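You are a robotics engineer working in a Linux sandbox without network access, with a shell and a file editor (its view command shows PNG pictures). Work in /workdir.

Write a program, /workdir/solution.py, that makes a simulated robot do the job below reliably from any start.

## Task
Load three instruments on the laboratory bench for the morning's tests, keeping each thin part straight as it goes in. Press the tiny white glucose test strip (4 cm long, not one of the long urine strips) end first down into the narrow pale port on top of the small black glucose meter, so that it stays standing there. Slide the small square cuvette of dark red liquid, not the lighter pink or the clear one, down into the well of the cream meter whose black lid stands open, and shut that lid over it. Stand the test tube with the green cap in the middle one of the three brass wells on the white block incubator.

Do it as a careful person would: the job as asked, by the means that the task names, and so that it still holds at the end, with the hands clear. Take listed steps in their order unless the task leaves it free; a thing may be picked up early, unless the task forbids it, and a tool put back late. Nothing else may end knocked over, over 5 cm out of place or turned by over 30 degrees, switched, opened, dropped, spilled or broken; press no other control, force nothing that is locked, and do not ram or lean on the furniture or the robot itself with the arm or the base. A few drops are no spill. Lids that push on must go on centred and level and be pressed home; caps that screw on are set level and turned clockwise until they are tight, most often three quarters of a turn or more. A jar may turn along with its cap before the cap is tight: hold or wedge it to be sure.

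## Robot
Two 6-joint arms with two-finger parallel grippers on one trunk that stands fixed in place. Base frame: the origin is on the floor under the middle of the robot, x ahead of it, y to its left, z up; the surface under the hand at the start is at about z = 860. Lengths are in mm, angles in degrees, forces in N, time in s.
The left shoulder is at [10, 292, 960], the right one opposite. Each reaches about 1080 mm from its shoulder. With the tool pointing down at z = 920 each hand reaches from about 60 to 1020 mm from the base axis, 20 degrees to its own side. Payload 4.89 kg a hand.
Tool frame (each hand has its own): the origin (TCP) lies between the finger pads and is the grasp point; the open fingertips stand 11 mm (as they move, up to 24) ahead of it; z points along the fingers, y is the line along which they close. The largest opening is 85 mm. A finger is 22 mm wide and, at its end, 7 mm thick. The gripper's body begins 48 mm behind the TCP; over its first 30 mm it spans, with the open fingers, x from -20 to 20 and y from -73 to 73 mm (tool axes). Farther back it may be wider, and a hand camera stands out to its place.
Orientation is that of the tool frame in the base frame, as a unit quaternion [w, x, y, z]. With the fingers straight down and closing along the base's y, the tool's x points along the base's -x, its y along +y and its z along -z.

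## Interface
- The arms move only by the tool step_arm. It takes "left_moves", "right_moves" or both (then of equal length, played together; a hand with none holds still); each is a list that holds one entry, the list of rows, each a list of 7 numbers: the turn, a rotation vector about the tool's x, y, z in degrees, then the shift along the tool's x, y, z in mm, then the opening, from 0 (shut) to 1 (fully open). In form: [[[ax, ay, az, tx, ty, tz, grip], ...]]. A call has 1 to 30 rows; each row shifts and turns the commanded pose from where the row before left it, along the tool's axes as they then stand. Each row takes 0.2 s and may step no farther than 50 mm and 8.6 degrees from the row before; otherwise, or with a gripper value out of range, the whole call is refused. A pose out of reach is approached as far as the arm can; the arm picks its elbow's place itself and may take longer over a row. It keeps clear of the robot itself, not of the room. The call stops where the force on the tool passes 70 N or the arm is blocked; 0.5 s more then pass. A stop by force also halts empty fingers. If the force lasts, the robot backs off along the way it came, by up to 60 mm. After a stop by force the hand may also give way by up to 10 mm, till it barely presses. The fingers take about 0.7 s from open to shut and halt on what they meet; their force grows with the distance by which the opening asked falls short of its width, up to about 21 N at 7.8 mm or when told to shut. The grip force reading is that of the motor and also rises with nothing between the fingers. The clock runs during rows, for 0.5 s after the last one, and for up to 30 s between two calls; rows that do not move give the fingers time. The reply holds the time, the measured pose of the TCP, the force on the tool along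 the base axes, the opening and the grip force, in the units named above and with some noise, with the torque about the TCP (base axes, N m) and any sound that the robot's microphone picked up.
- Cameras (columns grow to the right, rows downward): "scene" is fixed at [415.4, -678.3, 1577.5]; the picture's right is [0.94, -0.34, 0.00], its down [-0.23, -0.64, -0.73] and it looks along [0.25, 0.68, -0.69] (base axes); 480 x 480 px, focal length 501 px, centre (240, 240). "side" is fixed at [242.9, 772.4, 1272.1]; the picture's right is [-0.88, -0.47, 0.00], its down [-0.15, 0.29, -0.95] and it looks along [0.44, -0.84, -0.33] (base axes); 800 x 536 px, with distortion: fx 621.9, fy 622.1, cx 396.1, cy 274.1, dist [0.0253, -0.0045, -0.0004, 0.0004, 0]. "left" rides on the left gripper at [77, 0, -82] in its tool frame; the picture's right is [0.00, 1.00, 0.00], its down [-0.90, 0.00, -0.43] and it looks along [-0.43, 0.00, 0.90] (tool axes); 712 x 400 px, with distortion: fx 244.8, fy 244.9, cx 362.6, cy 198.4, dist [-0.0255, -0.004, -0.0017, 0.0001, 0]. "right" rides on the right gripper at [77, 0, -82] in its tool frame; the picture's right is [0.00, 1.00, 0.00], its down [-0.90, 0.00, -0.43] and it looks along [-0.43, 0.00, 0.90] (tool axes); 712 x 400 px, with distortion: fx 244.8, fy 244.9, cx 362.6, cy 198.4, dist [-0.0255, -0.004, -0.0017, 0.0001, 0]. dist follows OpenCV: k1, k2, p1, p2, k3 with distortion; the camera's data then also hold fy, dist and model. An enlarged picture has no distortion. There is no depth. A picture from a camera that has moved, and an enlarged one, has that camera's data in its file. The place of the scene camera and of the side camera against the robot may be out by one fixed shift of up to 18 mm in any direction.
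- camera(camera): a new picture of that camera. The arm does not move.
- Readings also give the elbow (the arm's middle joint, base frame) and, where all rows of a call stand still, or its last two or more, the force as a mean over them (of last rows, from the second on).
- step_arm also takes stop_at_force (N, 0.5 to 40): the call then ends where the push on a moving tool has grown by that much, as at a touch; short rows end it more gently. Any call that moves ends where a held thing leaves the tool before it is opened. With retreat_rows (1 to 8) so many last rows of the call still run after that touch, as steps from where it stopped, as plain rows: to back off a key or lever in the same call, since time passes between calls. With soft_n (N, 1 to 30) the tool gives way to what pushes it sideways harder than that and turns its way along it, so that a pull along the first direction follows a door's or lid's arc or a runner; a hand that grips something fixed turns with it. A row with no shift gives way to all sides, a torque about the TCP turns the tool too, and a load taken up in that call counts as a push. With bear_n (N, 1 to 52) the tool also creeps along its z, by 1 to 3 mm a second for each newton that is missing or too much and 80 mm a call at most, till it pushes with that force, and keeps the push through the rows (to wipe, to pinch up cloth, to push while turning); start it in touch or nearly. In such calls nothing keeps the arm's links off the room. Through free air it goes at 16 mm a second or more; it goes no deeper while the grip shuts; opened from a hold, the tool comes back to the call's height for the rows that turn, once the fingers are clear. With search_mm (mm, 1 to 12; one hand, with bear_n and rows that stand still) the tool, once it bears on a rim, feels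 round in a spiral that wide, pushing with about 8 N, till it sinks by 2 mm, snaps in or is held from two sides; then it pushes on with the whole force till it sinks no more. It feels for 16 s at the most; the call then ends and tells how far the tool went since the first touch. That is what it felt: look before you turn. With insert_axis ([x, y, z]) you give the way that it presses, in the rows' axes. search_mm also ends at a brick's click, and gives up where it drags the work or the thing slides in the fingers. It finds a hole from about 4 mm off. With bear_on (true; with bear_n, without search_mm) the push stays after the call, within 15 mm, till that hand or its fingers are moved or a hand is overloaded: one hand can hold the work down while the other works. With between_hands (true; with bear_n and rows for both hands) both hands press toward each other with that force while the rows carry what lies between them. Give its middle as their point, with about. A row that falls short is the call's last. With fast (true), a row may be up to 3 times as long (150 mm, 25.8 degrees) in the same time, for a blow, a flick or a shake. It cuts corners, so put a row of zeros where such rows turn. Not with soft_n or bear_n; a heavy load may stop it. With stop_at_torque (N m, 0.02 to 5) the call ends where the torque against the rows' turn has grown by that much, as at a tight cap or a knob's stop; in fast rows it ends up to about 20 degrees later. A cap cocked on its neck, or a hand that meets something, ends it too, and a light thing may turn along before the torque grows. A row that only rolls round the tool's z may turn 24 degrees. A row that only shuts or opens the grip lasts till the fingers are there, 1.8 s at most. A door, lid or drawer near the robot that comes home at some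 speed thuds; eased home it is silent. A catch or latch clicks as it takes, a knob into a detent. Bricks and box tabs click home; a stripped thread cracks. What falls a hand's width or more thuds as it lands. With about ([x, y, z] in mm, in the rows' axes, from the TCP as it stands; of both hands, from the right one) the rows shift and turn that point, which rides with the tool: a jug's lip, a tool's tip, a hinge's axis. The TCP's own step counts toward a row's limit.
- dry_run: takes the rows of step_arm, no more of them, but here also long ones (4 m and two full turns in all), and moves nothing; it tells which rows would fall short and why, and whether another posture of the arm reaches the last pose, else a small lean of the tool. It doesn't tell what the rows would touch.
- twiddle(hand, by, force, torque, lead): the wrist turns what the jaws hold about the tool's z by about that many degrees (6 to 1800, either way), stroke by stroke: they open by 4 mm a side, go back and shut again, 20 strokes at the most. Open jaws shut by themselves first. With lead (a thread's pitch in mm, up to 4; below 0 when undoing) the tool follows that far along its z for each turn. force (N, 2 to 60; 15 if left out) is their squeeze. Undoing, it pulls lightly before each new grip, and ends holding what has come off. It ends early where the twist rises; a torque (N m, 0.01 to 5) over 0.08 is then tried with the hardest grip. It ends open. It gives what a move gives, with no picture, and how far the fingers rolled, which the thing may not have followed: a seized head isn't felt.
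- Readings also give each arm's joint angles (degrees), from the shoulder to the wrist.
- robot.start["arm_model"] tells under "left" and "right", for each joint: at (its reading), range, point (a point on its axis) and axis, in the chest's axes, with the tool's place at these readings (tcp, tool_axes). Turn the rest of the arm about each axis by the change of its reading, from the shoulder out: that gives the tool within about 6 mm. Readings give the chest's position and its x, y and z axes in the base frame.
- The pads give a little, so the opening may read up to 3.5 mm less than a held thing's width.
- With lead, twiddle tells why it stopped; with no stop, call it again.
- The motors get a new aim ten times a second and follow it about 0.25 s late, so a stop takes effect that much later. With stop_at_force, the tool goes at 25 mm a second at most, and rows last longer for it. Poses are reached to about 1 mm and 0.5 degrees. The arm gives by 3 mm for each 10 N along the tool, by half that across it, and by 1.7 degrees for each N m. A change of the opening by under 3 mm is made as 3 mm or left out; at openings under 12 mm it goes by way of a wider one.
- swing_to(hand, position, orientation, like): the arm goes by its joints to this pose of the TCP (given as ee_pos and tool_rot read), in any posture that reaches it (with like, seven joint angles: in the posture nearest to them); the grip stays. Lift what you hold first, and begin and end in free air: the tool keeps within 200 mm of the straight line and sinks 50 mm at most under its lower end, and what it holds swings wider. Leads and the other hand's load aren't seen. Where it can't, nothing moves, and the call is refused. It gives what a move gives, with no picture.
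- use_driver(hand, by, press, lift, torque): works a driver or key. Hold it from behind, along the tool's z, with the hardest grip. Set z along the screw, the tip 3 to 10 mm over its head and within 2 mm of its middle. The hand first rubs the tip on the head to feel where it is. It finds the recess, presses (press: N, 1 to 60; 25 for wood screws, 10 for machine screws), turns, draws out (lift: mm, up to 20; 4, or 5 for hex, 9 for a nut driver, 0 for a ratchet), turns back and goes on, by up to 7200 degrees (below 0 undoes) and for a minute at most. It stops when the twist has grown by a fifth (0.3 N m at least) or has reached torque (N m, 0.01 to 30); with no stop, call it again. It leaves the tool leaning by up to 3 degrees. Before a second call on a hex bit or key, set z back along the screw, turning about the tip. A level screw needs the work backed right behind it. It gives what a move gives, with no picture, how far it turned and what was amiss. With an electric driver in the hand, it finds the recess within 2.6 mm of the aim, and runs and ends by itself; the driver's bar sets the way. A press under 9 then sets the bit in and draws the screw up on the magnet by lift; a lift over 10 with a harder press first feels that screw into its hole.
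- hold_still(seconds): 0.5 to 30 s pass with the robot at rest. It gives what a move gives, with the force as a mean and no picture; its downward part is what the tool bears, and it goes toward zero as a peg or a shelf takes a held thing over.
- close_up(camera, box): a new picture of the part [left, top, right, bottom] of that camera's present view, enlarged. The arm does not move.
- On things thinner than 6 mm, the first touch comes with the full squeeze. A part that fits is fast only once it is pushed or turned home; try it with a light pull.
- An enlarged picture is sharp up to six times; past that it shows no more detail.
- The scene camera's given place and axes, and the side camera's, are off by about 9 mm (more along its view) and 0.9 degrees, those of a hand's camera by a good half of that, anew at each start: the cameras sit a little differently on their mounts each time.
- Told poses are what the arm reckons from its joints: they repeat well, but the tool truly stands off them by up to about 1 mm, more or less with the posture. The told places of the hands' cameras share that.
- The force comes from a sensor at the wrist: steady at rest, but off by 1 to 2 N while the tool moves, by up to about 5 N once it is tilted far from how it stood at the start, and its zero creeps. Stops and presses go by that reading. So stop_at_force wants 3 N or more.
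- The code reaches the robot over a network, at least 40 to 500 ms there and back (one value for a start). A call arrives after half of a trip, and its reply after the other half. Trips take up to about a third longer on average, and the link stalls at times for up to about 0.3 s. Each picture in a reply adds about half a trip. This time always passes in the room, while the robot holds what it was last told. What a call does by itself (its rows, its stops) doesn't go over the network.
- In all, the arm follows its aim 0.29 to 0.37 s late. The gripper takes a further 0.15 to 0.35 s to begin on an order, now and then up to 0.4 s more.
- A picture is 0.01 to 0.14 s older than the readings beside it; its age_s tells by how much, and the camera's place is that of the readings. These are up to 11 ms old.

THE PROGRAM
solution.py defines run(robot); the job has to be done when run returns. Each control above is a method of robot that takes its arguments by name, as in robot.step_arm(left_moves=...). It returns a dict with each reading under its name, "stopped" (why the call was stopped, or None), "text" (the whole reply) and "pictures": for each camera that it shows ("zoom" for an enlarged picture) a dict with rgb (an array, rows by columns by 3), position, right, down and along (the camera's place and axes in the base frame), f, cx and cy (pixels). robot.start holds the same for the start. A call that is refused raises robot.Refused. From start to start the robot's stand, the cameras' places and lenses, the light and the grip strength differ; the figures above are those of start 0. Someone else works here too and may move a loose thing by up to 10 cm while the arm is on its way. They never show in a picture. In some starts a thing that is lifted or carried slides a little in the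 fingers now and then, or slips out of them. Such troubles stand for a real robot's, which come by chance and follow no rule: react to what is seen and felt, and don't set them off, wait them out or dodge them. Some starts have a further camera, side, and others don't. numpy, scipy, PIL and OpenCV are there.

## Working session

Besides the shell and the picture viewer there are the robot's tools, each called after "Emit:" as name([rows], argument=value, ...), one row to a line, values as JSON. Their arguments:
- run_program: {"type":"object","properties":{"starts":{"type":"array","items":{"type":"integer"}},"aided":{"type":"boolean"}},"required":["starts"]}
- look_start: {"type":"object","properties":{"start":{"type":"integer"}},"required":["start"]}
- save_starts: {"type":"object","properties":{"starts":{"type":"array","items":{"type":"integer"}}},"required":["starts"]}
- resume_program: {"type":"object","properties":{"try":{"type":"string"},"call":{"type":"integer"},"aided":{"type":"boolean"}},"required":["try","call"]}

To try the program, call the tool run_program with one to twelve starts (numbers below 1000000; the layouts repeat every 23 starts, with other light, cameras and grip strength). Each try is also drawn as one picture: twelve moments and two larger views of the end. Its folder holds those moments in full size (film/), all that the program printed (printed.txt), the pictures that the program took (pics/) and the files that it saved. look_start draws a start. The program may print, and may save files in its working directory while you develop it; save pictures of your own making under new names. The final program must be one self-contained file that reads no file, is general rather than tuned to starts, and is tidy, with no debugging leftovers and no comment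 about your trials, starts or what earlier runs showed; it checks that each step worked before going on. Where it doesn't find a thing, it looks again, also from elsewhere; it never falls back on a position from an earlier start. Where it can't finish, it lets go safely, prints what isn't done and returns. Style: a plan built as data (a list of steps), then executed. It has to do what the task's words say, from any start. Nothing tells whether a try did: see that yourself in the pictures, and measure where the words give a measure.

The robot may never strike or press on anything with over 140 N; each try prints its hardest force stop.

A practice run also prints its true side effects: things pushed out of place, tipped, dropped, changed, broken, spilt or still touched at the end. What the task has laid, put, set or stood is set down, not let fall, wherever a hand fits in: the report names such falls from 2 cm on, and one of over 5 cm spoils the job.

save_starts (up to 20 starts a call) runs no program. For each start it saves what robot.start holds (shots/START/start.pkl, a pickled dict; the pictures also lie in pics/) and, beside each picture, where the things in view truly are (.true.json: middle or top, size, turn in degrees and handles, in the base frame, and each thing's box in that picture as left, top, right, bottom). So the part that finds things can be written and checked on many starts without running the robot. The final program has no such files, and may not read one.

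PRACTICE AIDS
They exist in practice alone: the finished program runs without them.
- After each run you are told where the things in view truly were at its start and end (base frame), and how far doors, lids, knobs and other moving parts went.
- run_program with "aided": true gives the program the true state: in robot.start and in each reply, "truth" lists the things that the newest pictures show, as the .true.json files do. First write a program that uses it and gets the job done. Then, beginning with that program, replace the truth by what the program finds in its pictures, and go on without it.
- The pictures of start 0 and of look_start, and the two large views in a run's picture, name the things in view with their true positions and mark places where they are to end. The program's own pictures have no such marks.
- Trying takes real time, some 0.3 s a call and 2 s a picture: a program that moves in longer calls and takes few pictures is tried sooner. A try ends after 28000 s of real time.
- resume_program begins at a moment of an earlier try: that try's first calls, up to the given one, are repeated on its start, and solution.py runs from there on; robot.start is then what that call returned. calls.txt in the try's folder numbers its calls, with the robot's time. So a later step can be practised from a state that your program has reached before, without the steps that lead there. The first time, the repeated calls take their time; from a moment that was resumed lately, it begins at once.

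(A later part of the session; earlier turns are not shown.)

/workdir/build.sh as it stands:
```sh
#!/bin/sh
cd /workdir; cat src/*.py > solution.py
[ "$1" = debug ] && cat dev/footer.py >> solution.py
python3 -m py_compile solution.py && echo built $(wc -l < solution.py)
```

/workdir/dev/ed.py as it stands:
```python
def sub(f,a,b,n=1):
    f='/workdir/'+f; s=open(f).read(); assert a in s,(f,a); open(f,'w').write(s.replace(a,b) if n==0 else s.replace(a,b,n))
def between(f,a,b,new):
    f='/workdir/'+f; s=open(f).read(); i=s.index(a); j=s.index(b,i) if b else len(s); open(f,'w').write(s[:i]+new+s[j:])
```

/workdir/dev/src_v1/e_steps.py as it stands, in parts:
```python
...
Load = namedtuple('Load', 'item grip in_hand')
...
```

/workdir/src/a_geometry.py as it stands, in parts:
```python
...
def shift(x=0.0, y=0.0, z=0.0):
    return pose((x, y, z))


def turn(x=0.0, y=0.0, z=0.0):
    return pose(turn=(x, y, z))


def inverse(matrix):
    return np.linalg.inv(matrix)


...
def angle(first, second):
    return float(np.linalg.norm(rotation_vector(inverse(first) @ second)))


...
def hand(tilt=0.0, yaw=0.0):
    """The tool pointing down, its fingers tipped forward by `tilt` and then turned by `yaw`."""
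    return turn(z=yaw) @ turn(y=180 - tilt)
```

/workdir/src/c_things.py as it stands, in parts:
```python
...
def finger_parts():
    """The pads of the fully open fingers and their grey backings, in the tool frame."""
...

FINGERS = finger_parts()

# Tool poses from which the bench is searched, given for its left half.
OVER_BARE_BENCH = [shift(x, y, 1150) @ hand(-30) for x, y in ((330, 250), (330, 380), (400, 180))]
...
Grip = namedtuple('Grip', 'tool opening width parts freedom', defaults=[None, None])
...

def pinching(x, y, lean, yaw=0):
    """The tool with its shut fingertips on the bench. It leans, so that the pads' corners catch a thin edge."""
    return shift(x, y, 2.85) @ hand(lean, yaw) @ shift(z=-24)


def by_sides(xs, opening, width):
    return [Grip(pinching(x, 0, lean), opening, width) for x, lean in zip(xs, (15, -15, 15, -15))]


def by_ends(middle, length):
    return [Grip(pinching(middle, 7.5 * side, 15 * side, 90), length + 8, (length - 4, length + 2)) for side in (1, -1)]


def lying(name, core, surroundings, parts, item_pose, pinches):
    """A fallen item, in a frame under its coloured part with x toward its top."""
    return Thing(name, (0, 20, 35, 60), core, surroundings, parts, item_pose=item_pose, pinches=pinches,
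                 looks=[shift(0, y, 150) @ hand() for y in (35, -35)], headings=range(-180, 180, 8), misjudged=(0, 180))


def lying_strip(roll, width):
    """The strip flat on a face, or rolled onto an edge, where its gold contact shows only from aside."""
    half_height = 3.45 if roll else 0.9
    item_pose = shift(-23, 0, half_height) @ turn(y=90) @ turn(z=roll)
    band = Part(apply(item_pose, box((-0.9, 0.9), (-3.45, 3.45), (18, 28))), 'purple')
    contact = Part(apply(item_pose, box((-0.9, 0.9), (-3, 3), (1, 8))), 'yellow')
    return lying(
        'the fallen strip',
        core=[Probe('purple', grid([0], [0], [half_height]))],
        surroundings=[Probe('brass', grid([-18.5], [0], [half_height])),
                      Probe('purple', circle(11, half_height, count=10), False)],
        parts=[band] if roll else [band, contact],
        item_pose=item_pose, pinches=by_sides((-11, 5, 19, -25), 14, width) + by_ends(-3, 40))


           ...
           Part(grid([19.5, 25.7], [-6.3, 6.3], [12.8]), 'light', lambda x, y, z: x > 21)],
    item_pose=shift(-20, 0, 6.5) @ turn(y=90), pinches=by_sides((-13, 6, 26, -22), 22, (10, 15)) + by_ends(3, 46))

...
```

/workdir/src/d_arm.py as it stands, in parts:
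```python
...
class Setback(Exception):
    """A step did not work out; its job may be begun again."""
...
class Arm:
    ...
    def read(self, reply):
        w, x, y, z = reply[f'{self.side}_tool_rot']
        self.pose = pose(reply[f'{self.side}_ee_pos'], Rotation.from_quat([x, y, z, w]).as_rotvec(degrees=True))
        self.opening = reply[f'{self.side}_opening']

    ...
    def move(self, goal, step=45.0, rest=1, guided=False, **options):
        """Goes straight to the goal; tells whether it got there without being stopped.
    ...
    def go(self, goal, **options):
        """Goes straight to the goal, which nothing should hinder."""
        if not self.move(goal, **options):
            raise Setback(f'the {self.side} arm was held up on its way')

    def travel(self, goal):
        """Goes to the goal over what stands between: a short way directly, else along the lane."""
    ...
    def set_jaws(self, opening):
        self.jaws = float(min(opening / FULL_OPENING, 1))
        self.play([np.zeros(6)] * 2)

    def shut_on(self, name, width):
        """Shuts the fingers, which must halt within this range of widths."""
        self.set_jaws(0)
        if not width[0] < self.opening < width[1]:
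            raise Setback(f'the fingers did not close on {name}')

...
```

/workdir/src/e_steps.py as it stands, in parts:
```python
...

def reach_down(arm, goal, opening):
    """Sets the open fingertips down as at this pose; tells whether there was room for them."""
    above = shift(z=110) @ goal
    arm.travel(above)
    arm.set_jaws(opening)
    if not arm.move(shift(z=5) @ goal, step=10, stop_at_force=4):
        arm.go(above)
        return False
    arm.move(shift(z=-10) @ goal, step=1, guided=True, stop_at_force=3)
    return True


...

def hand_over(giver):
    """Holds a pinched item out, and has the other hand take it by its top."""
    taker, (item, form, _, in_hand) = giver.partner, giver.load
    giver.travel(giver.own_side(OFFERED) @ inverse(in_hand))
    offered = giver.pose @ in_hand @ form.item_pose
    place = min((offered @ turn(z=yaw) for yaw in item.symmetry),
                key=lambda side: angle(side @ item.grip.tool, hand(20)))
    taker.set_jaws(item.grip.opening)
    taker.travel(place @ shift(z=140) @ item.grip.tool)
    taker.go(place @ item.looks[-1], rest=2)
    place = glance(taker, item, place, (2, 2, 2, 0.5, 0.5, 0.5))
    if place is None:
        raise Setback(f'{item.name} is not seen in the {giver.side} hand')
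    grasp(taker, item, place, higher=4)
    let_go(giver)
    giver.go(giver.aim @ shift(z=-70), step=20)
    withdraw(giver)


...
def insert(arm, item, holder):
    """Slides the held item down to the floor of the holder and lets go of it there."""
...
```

```bash
cd /workdir; cat dev/x_drag.py; echo ------; cat dev/mkd.sh dev/mk.sh; echo -----; cat dev/footer.py; echo ----; cat dev/x_resume.py; ls dev; ./build.sh
```

```text
def run(robot):
    a = resume_arm(robot, 'right')
    for dy, move, deep, lean, spin in ((5, (0, 25), 0.5, 0, 0), (-5, (0, -25), 1.5, 0, 0), (6, (25, 0), 0.5, 0, 0), (0, (25, 0), 0.5, 0, 0), (11, (0, 25), 0.5, 15, 90), (-11, (0, -25), 0.5, -15, 90)):
        t = truth(a, 'glucose strip'); yaw = t['yaw'] % 180 - 270
        place = shift(*t['centre'][:2], 860) @ turn(z=yaw)
        goal = min((place @ shift(0, dy, 1.6 + 2.85 * (lean != 0)) @ hand(lean, spin) @ shift(z=-24) @ turn(z=r) for r in (0, 180)), key=lambda g: angle(g, hand()))
        a.set_jaws(0); a.go(shift(z=90) @ goal); a.move(shift(z=4) @ goal, step=10, stop_at_force=4)
        a.move(shift(z=-8) @ goal, step=1, guided=True, stop_at_force=3)
        z0 = a.pose[2, 3]
        a.move(shift(z=-deep) @ a.aim, guided=True)
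        a.move(shift(*(place[:3, :3] @ (*move, 0))) @ a.aim, step=3, guided=True); F = _S['F']; z1 = a.pose[2, 3]
        a.move(shift(z=90) @ a.aim, step=15); a.set_jaws(40); t2 = truth(a, 'glucose strip')
        print(dy, move, deep, lean, 'z', z0, z1, F, apply(inverse(place), t2['centre']), brief(t2))
------
#!/bin/sh
# mkd.sh 'python lines' : debug build with deliberate drops
cd /workdir; cat src/*.py dev/footer.py dev/drop.py > solution.py; printf "%b\n" "$1" >> solution.py; python3 -m py_compile solution.py && echo ok
#!/bin/sh
cd /workdir; cat src/*.py dev/footer.py dev/resume.py $1 > solution.py; python3 -m py_compile solution.py
-----


# ---- development logger
import pickle as _pk, sys as _sys
_LOG = []; _TXT = open('dev.txt', 'w'); _S = {}
_TRUE = {'the fallen strip': ('glucose strip', 0), 'the fallen cuvette': ('sample cuvette', 0), 'the fallen tube': ('reagent tube', 0), STRIP.name: ('glucose strip', -20), PORT.name: ('glucose meter strip port', 0), CUVETTE.name: ('sample cuvette', -23), WELL.name: ('haemoglobin meter cuvette well', 0), TUBE.name: ('reagent tube', -50), BRASS_WELL.name: ('block incubator middle well', 0)}
np.set_printoptions(precision=2, suppress=True, linewidth=200)
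def _say(*a): print('%6.1f' % _S.get('clock', 0), *a, file=_TXT, flush=True)
def _vec(T): return np.r_[T[:3, 3], rotation_vector(T)]
def _true(name):
    n, dz = _TRUE[name]
    for t in _S.get('truth') or []:
        if t['name'] == n: return np.array(t.get('centre', t.get('top'))) + [0, 0, dz], t.get('tilt'), t.get('yaw')
    return np.zeros(3), None, None
class _Robot:
    def __init__(s, r): s.r = r; s.start = r.start; s.Refused = r.Refused; s.n = 0
    def __getattr__(s, k):
        def call(**kw):
            rep = getattr(s.r, k)(**kw); s.n += 1
            _S['truth'] = rep.get('truth') or _S.get('truth'); _S['clock'] = rep.get('clock', _S.get('clock', 0))
            if k == 'step_arm':
                h = 'left' if 'left_moves' in kw else 'right'
                _S['F'] = rep[h + '_ft_force']
                snd = [l for l in rep['text'].split('\n') if 'heard' in l]
                if rep['stopped'] or snd: _say('   call', s.n, 'STOP', (rep['stopped'] or '')[:110], rep[h + '_ee_pos'], rep[h + '_ft_force'], rep[h + '_opening'], snd)
            return rep
        return call
_fit = fit
def fit(views, parts, guess, freedom, reach=6.0):
    f = _fit(views, parts, guess, freedom, reach)
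    if not (parts is LID and _S['fit'][0][0] is views[0] and _S['fit'][4].quality >= f.quality): _S['fit'] = (views, parts, guess, freedom, f)
    return f
def _keep(tag):
    views, parts, guess, freedom, f = _S['fit']
    _LOG.append(dict(tag=tag, guess=guess, freedom=freedom, pose=f.pose, quality=f.quality, truth=_S.get('truth'), clock=_S.get('clock'), views=[(v.raw, v.place) for v in views]))
    return '#%d' % (len(_LOG) - 1)
_vi = View.__init__
def _vinit(s, picture, place): _vi(s, picture, place); s.raw = picture
View.__init__ = _vinit
_rec = recognise
def recognise(views, thing, guess, *a):
    p = _rec(views, thing, guess, *a); f = _S['fit'][4]; t = _true(thing.name)
    _S['thing'] = thing; where = f.pose if thing.item_pose is None else f.pose @ thing.item_pose @ shift(z=-_TRUE[{'strip': STRIP, 'cuvette': CUVETTE, 'tube': TUBE}[thing.name.split()[-1]].name][1])
    _say(_keep(thing.name + ('2' if thing is STRIP.fallen[1] else '')), _sys._getframe(1).f_code.co_name[:7], thing.name[-12:], len(views), 'OK' if p is not None else 'no', 'q %.2f' % f.quality, 'like', np.array([likeness(v, thing.core, f.pose) for v in views]), 'err', where[:3, 3] - t[0], 'yaw %.1f' % _vec(f.pose)[5])
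    return p
_ex = examine
def examine(arm, thing, guess):
    f = _ex(arm, thing, guess); t = _true(thing.name)
    if f.pose is None: return f
    _S['fit'] = _S['fit'][:2] + (guess, None, f)
    where = f.pose if thing.item_pose is None else f.pose @ thing.item_pose @ shift(z=-_TRUE[{'strip': STRIP, 'cuvette': CUVETTE, 'tube': TUBE}[thing.name.split()[-1]].name][1])
    if f.quality > 0.3 or np.linalg.norm((where[:3, 3] - t[0])[:2]) < 12:
        _say(_keep(thing.name + ('2' if thing is STRIP.fallen[1] else '')), 'spot', thing.name[-12:], 'OK' if f.quality > GOOD_FIT else 'no', 'q %.2f' % f.quality, 'err', where[:3, 3] - t[0], 'yaw %.1f' % _vec(f.pose)[5])
    return f
_ml = measure_load
def measure_load(arm):
    old = arm.load.in_hand; _ml(arm); f = _S['fit'][4]; t = _true(arm.load.item.name)
    _say(_keep('load ' + arm.load.item.name), 'load q %.2f' % f.quality, 'moved', _vec(inverse(old) @ f.pose), 'err', (arm.pose @ f.pose)[:3, 3] - t[0], 'tilt', t[1], 'open', arm.opening)
_la = lid_angle
def lid_angle(arm, well):
    try: a = None; a = _la(arm, well); return a
    finally: _say(_keep('lid'), 'lid', a)
_li = lower_into
def lower_into(arm, place, depth):
    r = _li(arm, place, depth); _say('lower', r, (inverse(place) @ arm.pose @ arm.load.in_hand)[:3, 3]); return r
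_play = Arm.play; _TR = open('trace.txt', 'w')
def _p(s, rows, **o):
    aim = s.aim
    try: return _play(s, rows, **o)
    finally: print('%6.1f' % _S['clock'], s.robot.n, _sys._getframe(2).f_code.co_name, len(rows), 'aim', aim[:3, 3], 'off', s.pose[:3, 3] - aim[:3, 3], _vec(inverse(aim) @ s.pose)[3:], 'F', _S['F'], 'open', s.opening, o, file=_TR, flush=True)
Arm.play = _p
_fi = feel_into
def feel_into(arm, place, depth):
    r = _fi(arm, place, depth); _say('feel', r, (inverse(place) @ arm.pose @ arm.load.in_hand)[:3, 3]); return r
_run = run
def run(robot):
    try: _run(_Robot(robot))
    finally: _pk.dump(_LOG, open('fits.pkl', 'wb'))
----

# resume harness: runs the plan's first jobs from wherever the robot stands
def run(robot):
    r = _Robot(robot)
    pics = {}
    for side in ('left', 'right'): pics.update(r.camera(camera=side)['pictures'])
    r.start = dict(robot.start, pictures=pics)
    PLAN[:] = PLAN[:3]
    _say('DROP (resumed)')
    try: _run(r)
    finally: _pk.dump(_LOG[-45:], open('fits.pkl', 'wb')); print('first fit', max(len(_LOG) - 45, 0))
_find = find
def find(arm, holder):
    _find(arm, holder)
    if 'seeded' not in _S: _S['seeded'] = 1; arm.places[STRIP] = shift(80, 40, -56) @ arm.places[PORT]
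PLAN[2].steps[0] = (find, PORT)
aided1.py
aided2.py
base0.py
base1.py
cut.py
drop.py
ed.py
fits.py
fm_l1.npy
fm_l2.npy
fm_l3.npy
fm_l4.npy
fm_l5.npy
fm_l6.npy
fm_r1.npy
fm_r2.npy
fm_r3.npy
fm_r4.npy
fm_r5.npy
fm_r6.npy
footer.py
lib.py
mk.sh
mkd.sh
mont.py
mount_r1.npy
mount_r2.npy
mount_r3.npy
mount_r4.npy
mount_r5.npy
mount_r6.npy
mount_r7.npy
mount_r8.npy
old_src
resume.py
show.py
src_v1
src_v2a
src_v2b
src_v2c
src_v3
sum.py
t_col.py
t_d2.py
t_dims.py
t_f2.py
t_fing.py
t_lc.py
t_lie.py
t_m0.py
t_port.py
t_q.py
t_rep.py
t_spot.py
t_tone.py
tab.py
trace.py
x1.py
x2.py
x_drag.py
x_flip.py
x_pinch.py
x_pinch2.py
x_resume.py
built 1130
```

```bash
cd /workdir; ls runs | tail -30
```

```text
027_start2
027_start3
028_start2
028_start3
029_start4
029_start6
029_start7
029_start8
030_start3
031_start7
032_start2
032_start3
032_start7
033_start2
033_start3
034_start1
034_start13
034_start18
034_start19
034_start28
034_start29
034_start30
034_start5
035_start3
036_start3
037_start3
038_start3
039_start29
040_start29
041_start3
```

```bash
cd /workdir; cat runs/041_start3/printed.txt; cat dev/resume.py; cat dev/drop.py; cat dev/sum.py; cat dev/cut.py
```

```text
5 (0, 25) 0.5 0 z 885.4 885.2 [0.4, -0.2, 2.7] [-0.67 25.7   1.  ] ([511.0, -456.0, 861.0], -78.0, 90, [860.0, 862.0])
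-5 (0, -25) 1.5 0 z 885.4 885.2 [2.0, -2.5, 2.8] [  0.88 -24.72   1.  ] ([505.0, -432.0, 861.0], -78.0, 90, [860.0, 862.0])
6 (25, 0) 0.5 0 z 885.4 885.2 [1.3, 0.0, 2.2] [24.52 -0.1   1.  ] ([481.0, -437.0, 861.0], -78.0, 90, [860.0, 862.0])
0 (25, 0) 0.5 0 z 885.8 885.5 [1.6, -0.6, 1.5] [23.12 -1.85  1.  ] ([458.0, -440.0, 861.0], -79.0, 90, [860.0, 862.0])
11 (0, 25) 0.5 15 z 887.4 887.4 [0.0, -0.2, -1.2] [ 0.33 12.16  1.  ] ([460.0, -452.0, 861.0], -79.0, 90, [860.0, 862.0])
-11 (0, -25) 0.5 -15 z 887.6 887.1 [2.0, -1.1, -0.7] [ 0.25 -9.22  1.  ] ([458.0, -443.0, 861.0], -79.0, 90, [860.0, 862.0])

def resume_arm(robot, side, jaws=None):
    r = _Robot(robot)
    r.start = dict(robot.start, pictures=r.camera(camera=side)['pictures'])
    a = Arm(r, side, {})
    a.partner = a
    a.jaws = a.opening / 85 if jaws is None else jaws
    return a
def truth(arm, name):
    for c in (arm.side, 'scene'):
        for t in arm.robot.camera(camera=c)['truth']:
            if t['name'] == name: return t
def brief(t): return t and (t['centre'], t['yaw'], t['tilt'], t['foot_top_z'])

# ---- deliberate drops (development only)
_play2 = Arm.play
def _pd(s, rows, **o):
    if 'rng' not in _S:
        _S['rng'] = np.random.default_rng(int(abs(sum(s.robot.start['left_ee_pos']) * 10)) + _SEED); _S['todo'] = dict(_DROPS); _S['rows'] = 0
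    if s.load and s.load.item in _S['todo'] and s.load.form is s.load.item:
        if not _S['rows']: _S['at'] = int(_S['rng'].integers(*_S['todo'][s.load.item]))
        if _S['rows'] + len(rows) > _S['at']:
            k = _S['at'] - _S['rows']; item = s.load.item; _S['rows'] = 0; del _S['todo'][item]; s.load = None
            rr = (list(rows) + [np.zeros(6)] * 4)[:k + 4]
            s.read(s.robot.step_arm(**{s.side + '_moves': [[[*map(float, r), 0.0 if i < k else 0.3] for i, r in enumerate(rr)]]})); s.jaws = 0.0; _play2(s, [np.zeros(6)] * 4); s.aim = s.pose
            _say('DROP', item.name, 'row', _S['at'], s.pose[:3, 3])
            for c in ('scene', s.side):
                s.robot.camera(camera=c)
            _say('   lies', _true(item.name)[0] - [0, 0, _TRUE[item.name][1]], _true(item.name)[1:])
            raise Setback('dropped on purpose')
        _S['rows'] += len(rows)
    return _play2(s, rows, **o)
Arm.play = _pd
import sys,glob,re
for d in sorted(glob.glob(f'/workdir/runs/{sys.argv[1]}_start*'),key=lambda d:int(d.split('start')[1])):
    L=open(d+'/dev.txt').read().split('\n'); out=[]
    for l in L:
        if 'left the tool' in l: out.append('SLIP'+re.search(r'\[.*?\]',l).group(0))
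        elif 'blocked' in l or 'heard' in l: out.append(l[:7]+l[l.find('STOP'):][:150])
        elif ' lower ' in l: out.append('L'+l.split('lower ')[1][0])
        elif ' feel ' in l: out.append('F'+l.split('feel ')[1][0])
        elif ' no q' in l: out.append('no:'+l.split()[1]+l.split(' no q')[0][-10:].replace(' ',''))
        elif ' load q' in l:
            m=re.search(r'q (\S+) moved \[(.*?)\]',l); out.append('ld(%s,%.1f)'%(m.group(1),float(m.group(2).split()[2])))
        elif ' lid ' in l: out.append('lid'+l.split('lid ')[1][:4])
    print(d.split('/')[-1],' '.join(out))
import sys,re
# cut.py run [n]: the log from the drop on, without rejected spots
L=open(f'/workdir/runs/{sys.argv[1]}/dev.txt').read().split('\n')
k=next((i for i,l in enumerate(L) if 'DROP' in l or 'left the tool' in l),0)
out=[]
for l in L[k:]:
    m=re.search(r' spot .* no q (\S+) .*err \[(.*?)\]',l)
    if m and sum(float(v)**2 for v in m.group(2).split()[:2])>400: continue
    out.append(re.sub(r'\s+',' ',re.sub(r'stopped in |the force on the tool |; the commanded pose.*? \[',' ',l))[:170])
print('\n'.join(out[:int(sys.argv[2]) if len(sys.argv)>2 else 40]))
```

```bash
cd /workdir; cat > /tmp/e1.py <<'EOF'
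import sys; sys.path.insert(0,'dev')
from ed import *
c='src/c_things.py'; e='src/e_steps.py'
s=open(c).read()
a=s.index('def pinching('); b=s.index('def lying(name')
s=s[:a]+'''def pinches_at(xs, opening, width):
    """Grips across a lying item, with the fingertips on the bench. They lean, so the pads catch a thin edge."""
    return [Grip(shift(x, 0, 2.85) @ hand(lean) @ FROM_FINGERTIPS, opening, width)
            for x, lean in zip(xs, (15, -15, 15, -15))]


'''+s[b:]
s=s.replace("by_sides((-11, 5, 19, -25), 14, width) + by_ends(-3, 40)","pinches_at((-11, 5), 14, width)")
s=s.replace("by_sides((-13, 6, 26, -22), 22, (10, 15)) + by_ends(3, 46)","pinches_at((-13, 6, 26, -22), 22, (10, 15))")
s=s.replace("by_sides(","pinches_at(")
s=s.replace("FINGERS = finger_parts()\n","FINGERS = finger_parts()\nFROM_FINGERTIPS = shift(z=-24)  # to the TCP, with the fingers shut\n")
open(c,'w').write(s)
s=open(e).read()
a=s.index('def reach_down('); b=s.index('def hand_over(')
s=s[:a]+'''def reach_down(arm, tool, opening):
    """Sets the fingertips down as at this pose, either way round; gives the pose, or None if there is no room."""
    goal = min((tool @ turn(z=roll) for roll in (0, 180)), key=lambda rolled: angle(rolled, hand()))
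    above = shift(z=110) @ goal
    arm.travel(above)
    arm.set_jaws(opening)
    if not arm.move(shift(z=5) @ goal, step=10, stop_at_force=4):
        arm.go(above)
        return None
    arm.move(shift(z=-10) @ goal, step=1, guided=True, stop_at_force=3)
    return goal


def drag_clear(arm, form):
    """Slides a fallen item away from what it lies against, under the shut fingertips."""
    place, thickness = arm.places[form], 2 * form.item_pose[2, 3]
    for side in (1, -1):
        if reach_down(arm, place @ shift(0, 6 * side, thickness) @ hand() @ FROM_FINGERTIPS, 0) is not None:
            arm.places[form] = place @ shift(y=20 * side)
            arm.move(shift(z=-0.5) @ arm.aim, guided=True)
            arm.move(arm.places[form] @ inverse(place) @ arm.aim, step=3, guided=True, stop_at_force=8)
            arm.go(shift(z=60) @ arm.aim, step=15)
            return


def pinch(arm, item, form):
    """Lifts a fallen item, in the first of its grips for which there is room; else makes room for the next try."""
    place = arm.places[form]
    for grip in form.pinches:
        tool = reach_down(arm, place @ grip.tool, grip.opening)
        if tool is not None:
            arm.shut_on(form.name, grip.width)
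            arm.load = Load(item, form, grip, inverse(tool) @ arm.places.pop(form))
            arm.go(shift(z=120) @ arm.aim, step=12)
            return
    drag_clear(arm, form)
    raise Setback(f'there was no room for the fingers at {form.name}')


'''+s[b:]
open(e,'w').write(s)
EOF
python3 /tmp/e1.py; dev/mkd.sh '_SEED=0; _DROPS={STRIP:(9,14), CUVETTE:(9,14)}; PLAN[:]=PLAN[:4]'
```

```text
ok
```

Emit:
run_program(starts=[2,3,7], aided=true)

```text
start 2: the program ran to its end; ended at 1006 s after 656 calls; force stops 1, the hardest at 70 N; side effects: glucose strip was dropped, not set down; cuvette was dropped, not set down; picture: runs/042_start2/film.png
truly, at the start (base frame, mm): glucose strip middle [640.0, -380.0, 884.0], turned -90.0 degrees; glucose meter strip port top [560.0, -420.0, 920.0], turned -90.0 degrees; sample cuvette middle [560.0, -60.0, 888.0], turned -90.0 degrees; haemoglobin meter cuvette well top [855.0, -80.0, 932.0], turned -90.0 degrees; haemoglobin meter lid middle [936.0, -80.0, 977.0], turned to 95.0 degrees (shut 0.0, open 95.0); reagent tube middle [550.0, 450.0, 915.0], turned -90.0 degrees; block incubator middle well top [855.0, 150.0, 948.0], turned -90.0 degrees; sponge middle [550.0, -230.0, 876.0]; control cuvette middle [560.0, -100.0, 888.0], turned -90.0 degrees; strip canister middle [840.0, -165.0, 1382.0], turned -88.0 degrees; cuvette stand middle [560.0, -60.0, 870.0], turned -90.0 degrees; strip canister middle [839.0, -96.0, 1382.0], turned -79.0 degrees; haemoglobin meter read key middle [719.0, -125.0, 902.0], slid to -0.0 (shut 0.0, open 2.0); blank cuvette middle [560.0, -20.0, 888.0], turned -90.0 degrees; glucose meter middle [545.0, -420.0, 897.0], turned -90.0 degrees; label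 printer print key middle [750.0, -350.0, 937.0], slid to -0.0 (shut 0.0, open 2.0)
truly, at the end (base frame, mm): glucose strip middle [559.0, -420.0, 940.0], turned 90.0 degrees; glucose meter strip port top [560.0, -420.0, 920.0], turned -90.0 degrees; sample cuvette middle [853.0, -80.0, 955.0], turned 91.0 degrees; haemoglobin meter cuvette well top [855.0, -80.0, 932.0], turned -90.0 degrees; haemoglobin meter lid middle [936.0, -80.0, 977.0], turned to 95.0 degrees (shut 0.0, open 95.0); reagent tube middle [550.0, 450.0, 915.0], turned -90.0 degrees; block incubator middle well top [855.0, 150.0, 948.0], turned -90.0 degrees; haemoglobin meter middle [800.0, -80.0, 906.0], turned -90.0 degrees; haemoglobin meter plug middle [988.0, -140.0, 1050.0], turned -90.0 degrees; haemoglobin meter cord middle [960.0, -139.0, 913.0]; haemoglobin meter zero key middle [719.0, -80.0, 902.0], slid to -0.0 (shut 0.0, open 2.0); haemoglobin meter read key middle [719.0, -125.0, 902.0], slid to -0.0 (shut 0.0, open 2.0); haemoglobin meter power switch middle [718.0, -30.0, 903.0], turned to -0.0 degrees (shut 0.0, open 24.0); block incubator plug middle [988.0, 80.0, 1050.0], turned -90.0 degrees; block incubator cord middle [961.0, 83.0, 913.0]; label printer lid middle [846.0, -310.0, 960.0], turned to -0.0 degrees (shut 0.0, open 95.0)
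truly, parts that move: haemoglobin meter lid turns from 0 (shut) to 95 (open) degrees: 95 at the start, 95 to 95 on the way, 95 at the end; haemoglobin meter read key slides from 0 (shut) to 2 (open) mm: -0 at the start, -0 to -0 on the way, -0 at the end; label printer print key slides from 0 (shut) to 2 (open) mm: -0 at the start, -0 to -0 on the way, -0 at the end; label printer power switch turns from 0 (shut) to 24 (open) degrees: -0 at the start, -0 to -0 on the way, -0 at the end; urine strip reader power switch turns from 0 (shut) to 24 (open) degrees: -0 at the start, -0 to -0 on the way, -0 at the end; urine strip reader start key slides from 0 (shut) to 2 (open) mm: -0 at the start, -0 to -0 on the way, -0 at the end; urine strip reader tray slides from 0 (shut) to 135 (open) mm: 0 at the start, 0 to 0 on the way, 0 at the end; haemoglobin meter zero key slides from 0 (shut) to 2 (open) mm: -0 at the start, -0 to -0 on the way, -0 at the end
Setback: dropped on purpose.
Setback: the glucose strip slipped out of the fingers.
Setback: the fingers did not close on the fallen strip.
Setback: the glucose strip slipped out of the fingers.
Setback: the glucose strip slipped out of the fingers.
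Setback: dropped on purpose.
All three instruments are loaded and the lid is shut.

start 3: the program ran to its end; ended at 731 s after 534 calls; force stops 0; side effects: glucose strip is still touched; glucose strip was dropped, not set down; cuvette was dropped, not set down; picture: runs/042_start3/film.png
truly, at the start (base frame, mm): glucose strip middle [690.0, -380.0, 884.0], turned -90.0 degrees; glucose meter strip port top [610.0, -420.0, 920.0], turned -90.0 degrees; sample cuvette middle [610.0, -60.0, 888.0], turned -90.0 degrees; haemoglobin meter cuvette well top [905.0, -80.0, 932.0], turned -90.0 degrees; haemoglobin meter lid middle [986.0, -80.0, 977.0], turned to 95.0 degrees (shut 0.0, open 95.0); reagent tube middle [600.0, 450.0, 915.0], turned -90.0 degrees; block incubator middle well top [905.0, 150.0, 948.0], turned -90.0 degrees; blood tube middle [580.0, 200.0, 915.0], turned -90.0 degrees; blood tube middle [620.0, 160.0, 915.0], turned -90.0 degrees; sponge middle [600.0, -230.0, 876.0]; blood tube middle [620.0, 240.0, 915.0], turned -90.0 degrees; blood tube middle [580.0, 280.0, 915.0], turned -90.0 degrees; sample rack middle [600.0, 220.0, 885.0], turned -90.0 degrees; glucose meter middle [595.0, -420.0, 897.0], turned -90.0 degrees; control cuvette middle [610.0, -100.0, 888.0], turned -90.0 degrees; blank cuvette middle [610.0, -20.0, 888.0], turned -90.0 degrees
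truly, at the end (base frame, mm): glucose strip middle [94.0, -188.0, 798.0], turned 60.0 degrees; glucose meter strip port top [610.0, -420.0, 920.0], turned -90.0 degrees; sample cuvette middle [906.0, -80.0, 955.0], turned 0.0 degrees; haemoglobin meter cuvette well top [905.0, -80.0, 932.0], turned -90.0 degrees; haemoglobin meter lid middle [986.0, -80.0, 977.0], turned to 95.0 degrees (shut 0.0, open 95.0); reagent tube middle [600.0, 450.0, 915.0], turned -90.0 degrees; block incubator middle well top [905.0, 150.0, 948.0], turned -90.0 degrees; haemoglobin meter middle [850.0, -80.0, 906.0], turned -90.0 degrees; haemoglobin meter plug middle [1038.0, -140.0, 1050.0], turned -90.0 degrees; haemoglobin meter cord middle [1010.0, -139.0, 913.0]; haemoglobin meter zero key middle [769.0, -80.0, 902.0], slid to -0.0 (shut 0.0, open 2.0); haemoglobin meter read key middle [769.0, -125.0, 902.0], slid to -0.0 (shut 0.0, open 2.0); haemoglobin meter power switch middle [768.0, -30.0, 903.0], turned to -0.0 degrees (shut 0.0, open 24.0); block incubator plug middle [1038.0, 80.0, 1050.0], turned -90.0 degrees; block incubator cord middle [1011.0, 83.0, 913.0]; label printer lid middle [896.0, -310.0, 960.0], turned to -0.0 degrees (shut 0.0, open 95.0)
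truly, parts that move: haemoglobin meter lid turns from 0 (shut) to 95 (open) degrees: 95 at the start, 95 to 95 on the way, 95 at the end; label printer power switch turns from 0 (shut) to 24 (open) degrees: -0 at the start, -0 to -0 on the way, -0 at the end; label printer print key slides from 0 (shut) to 2 (open) mm: -0 at the start, -0 to -0 on the way, -0 at the end; urine strip reader power switch turns from 0 (shut) to 24 (open) degrees: -0 at the start, -0 to -0 on the way, -0 at the end; urine strip reader start key slides from 0 (shut) to 2 (open) mm: -0 at the start, -0 to -0 on the way, -0 at the end; urine strip reader tray slides from 0 (shut) to 135 (open) mm: 0 at the start, 0 to 0 on the way, 0 at the end; haemoglobin meter power switch turns from 0 (shut) to 24 (open) degrees: -0 at the start, -0 to -0 on the way, -0 at the end; haemoglobin meter zero key slides from 0 (shut) to 2 (open) mm: -0 at the start, -0 to -0 on the way, -0 at the end
Setback: dropped on purpose.
Setback: the glucose strip slipped out of the fingers.
Setback: the glucose strip was not found.
Setback: the glucose strip was not found.
Setback: dropped on purpose.
Not done: press the strip into the glucose meter (the glucose strip was not found).

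start 7: the program ran to its end; ended at 445 s after 348 calls; force stops 0; side effects: none; picture: runs/042_start7/film.png
truly, at the start (base frame, mm): glucose strip middle [640.0, -430.0, 884.0], turned -90.0 degrees; glucose meter strip port top [560.0, -470.0, 920.0], turned -90.0 degrees; sample cuvette middle [560.0, -110.0, 888.0], turned -90.0 degrees; haemoglobin meter cuvette well top [855.0, -130.0, 932.0], turned -90.0 degrees; haemoglobin meter lid middle [936.0, -130.0, 977.0], turned to 95.0 degrees (shut 0.0, open 95.0); reagent tube middle [550.0, 400.0, 915.0], turned -90.0 degrees; block incubator middle well top [855.0, 100.0, 948.0], turned -90.0 degrees; sponge middle [550.0, -280.0, 876.0]; blood tube middle [530.0, 150.0, 915.0], turned -90.0 degrees; control cuvette middle [560.0, -150.0, 888.0], turned -90.0 degrees; blood tube middle [530.0, 230.0, 915.0], turned -90.0 degrees; blood tube middle [570.0, 190.0, 915.0], turned -90.0 degrees; blood tube middle [570.0, 110.0, 915.0], turned -90.0 degrees; cuvette stand middle [560.0, -110.0, 870.0], turned -90.0 degrees; blank cuvette middle [560.0, -70.0, 888.0], turned -90.0 degrees; sample rack middle [550.0, 170.0, 885.0], turned -90.0 degrees
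truly, at the end (base frame, mm): glucose strip middle [560.0, -470.0, 940.0], turned 90.0 degrees; glucose meter strip port top [560.0, -470.0, 920.0], turned -90.0 degrees; sample cuvette middle [854.0, -130.0, 955.0], turned 0.0 degrees; haemoglobin meter cuvette well top [855.0, -130.0, 932.0], turned -90.0 degrees; haemoglobin meter lid middle [936.0, -130.0, 977.0], turned to 95.0 degrees (shut 0.0, open 95.0); reagent tube middle [550.0, 400.0, 915.0], turned -90.0 degrees; block incubator middle well top [855.0, 100.0, 948.0], turned -90.0 degrees; haemoglobin meter middle [800.0, -130.0, 906.0], turned -90.0 degrees; haemoglobin meter plug middle [988.0, -190.0, 1050.0], turned -90.0 degrees; haemoglobin meter cord middle [960.0, -189.0, 913.0]; haemoglobin meter zero key middle [719.0, -130.0, 902.0], slid to -0.0 (shut 0.0, open 2.0); haemoglobin meter read key middle [719.0, -175.0, 902.0], slid to -0.0 (shut 0.0, open 2.0); haemoglobin meter power switch middle [718.0, -80.0, 903.0], turned to -0.0 degrees (shut 0.0, open 24.0); block incubator plug middle [988.0, 30.0, 1050.0], turned -90.0 degrees; block incubator cord middle [961.0, 33.0, 913.0]; label printer lid middle [846.0, -360.0, 960.0], turned to -0.0 degrees (shut 0.0, open 95.0)
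truly, parts that move: haemoglobin meter lid turns from 0 (shut) to 95 (open) degrees: 95 at the start, 95 to 95 on the way, 95 at the end; microscope photo key slides from 0 (shut) to 2 (open) mm: -0 at the start, -0 to -0 on the way, -0 at the end; label printer print key slides from 0 (shut) to 2 (open) mm: -0 at the start, -0 to -0 on the way, -0 at the end; label printer power switch turns from 0 (shut) to 24 (open) degrees: -0 at the start, -0 to -0 on the way, -0 at the end; urine strip reader power switch turns from 0 (shut) to 24 (open) degrees: -0 at the start, -0 to -0 on the way, -0 at the end; urine strip reader start key slides from 0 (shut) to 2 (open) mm: -0 at the start, -0 to -0 on the way, -0 at the end; urine strip reader tray slides from 0 (shut) to 135 (open) mm: 0 at the start, 0 to 0 on the way, 0 at the end; haemoglobin meter power switch turns from 0 (shut) to 24 (open) degrees: -0 at the start, -0 to -0 on the way, -0 at the end
Setback: dropped on purpose.
Setback: the fingers did not close on the fallen strip.
Setback: dropped on purpose.
All three instruments are loaded and the lid is shut.
```

```bash
cd /workdir; for s in 2 3 7; do echo == $s; grep -n -E "DROP|lies \[|left the tool|heard|70 N" runs/042_start$s/dev.txt | cut -c1-260; done; python3 dev/cut.py 042_start3 30
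```

```text
== 2
12:  79.1 DROP the glucose strip row 11 [ 539.7 -420.   999.8]
13:  79.1    lies [ 455. -402.  861.] (90, 27.0)
36: 189.4    call 123 STOP stopped in row 4 (left hand): the held thing left the tool; the commanded pose is now the measured one [417.0, -33.2, 1057.4] [-0.6, -0.7, -0.3] 0.0 ['heard: thud']
69: 312.5    call 214 STOP stopped in row 2 (right hand): the force on the tool passed its limit at 70 N (the readings are from after the [525.0, -172.4, 887.1] [0.2, -0.1, -0.1] 0.0 []
76: 366.2    call 242 STOP stopped in row 6 (right hand): the held thing left the tool; the commanded pose is now the measured one [460.8, -90.0, 1039.6] [-0.4, 0.1, 0.2] 0.0 ['heard: thud']
96: 491.1    call 320 STOP stopped in row 11 (left hand): the held thing left the tool; the commanded pose is now the measured one [447.4, 12.6, 1088.9] [-0.2, -0.8, 0.2] 0.0 ['heard: thud']
154: 841.5    call 568 STOP  [650.2, -80.3, 1049.7] [-0.4, -0.8, 0.0] 25.6 ['heard: thud']
155: 844.0 DROP the dark red cuvette row 11 [ 650.2  -80.3 1049.8]
156: 844.0    lies [666. -43. 866.] (90, -100.0)
== 3
13:  83.7 DROP the glucose strip row 13 [ 610.3 -421.4  984.9]
14:  83.7    lies [ 514. -420.  861.] (90, -91.0)
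34: 199.5    call 126 STOP stopped in row 9 (left hand): the held thing left the tool; the commanded pose is now the measured one [445.7, -2.5, 1078.6] [3.3, 1.5, -1.5] 0.0 ['heard: thud']
72: 575.9 DROP the dark red cuvette row 12 [ 857.4  -79.9 1026.7]
73: 575.9    lies [ 678. -113.  866.] (90, -154.0)
== 7
14:  63.2 DROP the glucose strip row 13 [ 559.7 -471.1  985.5]
15:  63.2    lies [ 452. -465.  861.] (90, 118.0)
64: 309.9    call 259 STOP  [649.9, -130.1, 1049.5] [0.1, 1.4, 0.6] 26.0 ['heard: thud']
65: 311.8 DROP the dark red cuvette row 9 [ 649.8 -130.1 1049.5]
66: 311.8    lies [ 643. -142.  866.] (90, 141.0)
 83.7 DROP the glucose strip row 13 [ 610.3 -421.4 984.9]
 83.7 lies [ 514. -420. 861.] (90, -91.0)
 90.3 #12 glance lucose strip 1 no q 1.00 like [0.] err [95.86 -0.88 73.81] yaw 0.1
 95.3 #13 measure lucose strip 1 no q 0.64 like [0.] err [173.89 39.81 21.29] yaw -0.4
 99.2 #14 spot lucose strip no q 0.52 err [16.49 4.92 23. ] yaw -1.6
 99.2 #17 spot fallen strip OK q 0.79 err [ 0.2 -1.13 -0.12] yaw 178.5
 99.2 #18 spot fallen strip no q 0.48 err [13.68 3.86 19.87] yaw 177.1
 99.2 #20 spot fallen strip no q 0.38 err [-0.93 1.47 2.45] yaw 179.7
 123.5 #22 measure fallen strip 1 OK q 0.90 like [1.] err [ 2.58 -0.49 -4.56] yaw 178.6
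 126.0 #23 measure fallen strip 2 OK q 0.87 like [1. 1.] err [0.6 0.42 0.96] yaw 178.7
 141.6 call 99 STOP row 9 (right hand): changed by as much as was asked 529.4, -419.3, 886.2] [-0.5, -0.7, 1.2] 13.9 []
 157.8 call 107 STOP row 4 (right hand): changed by as much as was asked 437.7, -60.3, 886.5] [-0.2, -0.7, -1.2] 6.0 []
 157.8 lower False [-0.57 0.16 0.41]
 159.3 call 108 STOP row 3 (right hand): changed by as much as was asked 437.7, -60.3, 886.5] [-0.5, -0.6, -1.4] 6.0 []
 174.3 #24 measure fallen strip 1 OK q 0.90 like [1.] err [ 2.01 -0.79 -3.85] yaw 179.5
 176.8 #25 measure fallen strip 2 OK q 0.99 like [1. 1.] err [ 0.61 -0.15 -0.16] yaw 179.7
 190.7 call 122 STOP row 8 (left hand): changed by as much as was asked 438.1, -60.2, 886.3] [1.1, 0.2, 0.3] 14.4 []
 199.5 call 126 STOP row 9 (left hand): the held thing left the tool 445.7, -2.5, 1078.6] [3.3, 1.5, -1.5] 0.0 ['heard: thud']
 212.7 #26 glance lucose strip 1 no q 0.78 like [0.] err [ 515.71 -232.87 136.05] yaw -0.1
 220.5 #27 spot lucose strip OK q 0.63 err [ 504.85 -326.39 86. ] yaw -11.3
 220.5 #28 spot lucose strip OK q 0.70 err [ 498.45 -325.32 100. ] yaw 12.4
 220.5 #29 spot lucose strip OK q 0.67 err [ 478.61 -307.87 142. ] yaw 11.4
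 238.8 #30 measure lucose strip 1 no q 0.38 like [1.] err [ 505.41 -322.63 86. ] yaw -12.0
 242.6 #31 measure lucose strip 1 no q 0.41 like [1.] err [ 498.13 -325.56 99.59] yaw 14.5
 246.1 #32 measure lucose strip 1 no q 0.12 like [0.] err [ 478.91 -310.45 142. ] yaw 11.4
 262.4 #34 spot lucose strip OK q 0.62 err [ 515.47 -320.69 100. ] yaw 17.5
 279.0 #35 measure lucose strip 1 no q 0.28 like [1.] err [ 512.59 -326.84 99.46] yaw 20.9
 284.3 #36 spot lucose strip OK q 0.79 err [ 499.38 -326.84 86. ] yaw 32.3
 284.3 #37 spot lucose strip OK q 0.73 err [ 499.05 -323.14 100. ] yaw 11.5
 284.3 #38 spot lucose strip OK q 0.65 err [ 498.11 -329.28 142. ] yaw 36.1
```

```bash
cd /workdir; for s in 2 3 7; do echo == $s; python3 - <<EOF
import re
L=open('runs/042_start$s/trace.txt').read().split('\n')
on=False; out=[]
for l in L:
    m=re.match(r'\s*(\S+) (\d+) (\S+) (\d+) aim \[(.*?)\] off \[(.*?)\].* F (\[.*?\]) open (\S+)',l)
    if not m: continue
    t,n,f,r,aim,off,F,o=m.groups(); o=float(o); z=float(aim.split()[2])
    if f=='shut_on' and z<895 and o<10: on=True; out=['%s z%.1f dz%s F%s:'%(t,z,off.split()[2],F)]; t0=float(t)
    if on:
        out.append('%.0f/%s'%(float(t)-t0,o))
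        if o>10 or o<0.5: on=False; print(' '.join(out))
EOF
done
```

```text
== 2
== 3
== 7
```

```bash
cd /workdir; for s in 2 3 7; do echo == $s; python3 - <<EOF
import re
L=open('runs/042_start$s/trace.txt').read().split('\n')
on=False; out=[]
for l in L:
    m=re.match(r'\s*(\S+) (\d+) (\S+) (\d+) aim \[(.*?)\] off \[(.*?)\].* F (\[.*?\]) open (\S+)',l)
    if not m: continue
    t,n,f,r,aim,off,F,o=m.groups(); o=float(o); z=float(aim.split()[2])
    if not on and f=='set_jaws' and z<895 and o<10: on=True; out=['%s z%.1f dz%s F%s:'%(t,z,off.split()[2],F)]; t0=float(t)
    if on:
        out.append('%.0f/%s'%(float(t)-t0,o))
        if o>10 or o<0.5: on=False; print(' '.join(out))
EOF
done
```

```text
== 2
133.8 z885.7 dz0. F[-0.5, -0.2, 0.4]: 0/6.0 3/6.0 4/6.0 7/6.0 9/6.0 11/6.0 12/6.0 14/5.6 16/6.0 18/14.0
183.3 z885.8 dz-0.1 F[-0.3, -0.3, 0.1]: 0/6.0 3/6.0 4/6.0 6/0.0
312.5 z885.7 dz1.4 F[0.2, -0.1, -0.1]: 0/0.0
359.6 z885.7 dz0.1 F[0.4, 0.4, 1.0]: 0/6.0 3/6.0 4/6.0 7/0.0
436.0 z885.8 dz0. F[0.1, 0.1, 0.5]: 0/6.0 3/6.0 4/6.0 6/6.0 8/6.0 10/6.0 12/6.0 14/6.0 15/6.0 17/14.0
483.7 z885.7 dz0.1 F[0.1, 0.8, -0.1]: 0/5.6 3/5.6 4/5.6 7/0.0
676.7 z885.7 dz0. F[-0.2, -0.3, 1.0]: 0/6.0 3/6.0 5/6.0 7/6.0 9/6.0 10/6.0 12/6.0 14/6.0 15/14.0
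723.0 z886.0 dz0.1 F[-0.1, 0.3, 0.3]: 0/6.0 3/5.6 4/6.0 8/6.0 10/30.0
== 3
143.5 z886.2 dz0.1 F[-0.1, -0.4, -0.1]: 0/6.0 3/6.0 4/6.0 7/6.0 9/6.0 11/6.0 13/6.0 14/6.0 16/6.0 18/13.9
192.5 z886.3 dz0. F[0.9, 0.3, -0.2]: 0/6.0 3/6.0 4/6.0 7/0.0
== 7
105.3 z886.5 dz0. F[-0.1, -0.7, -0.1]: 0/0.0
179.5 z886.7 dz0. F[0.1, 0.1, -0.1]: 0/6.0 3/6.0 4/6.0 6/6.0 8/6.0 10/6.0 11/6.0 12/6.0 14/6.0 15/14.0
222.2 z886.2 dz0.2 F[-0.1, -0.9, 0.5]: 0/5.5 3/5.5 4/5.5 8/5.5 9/29.9
```

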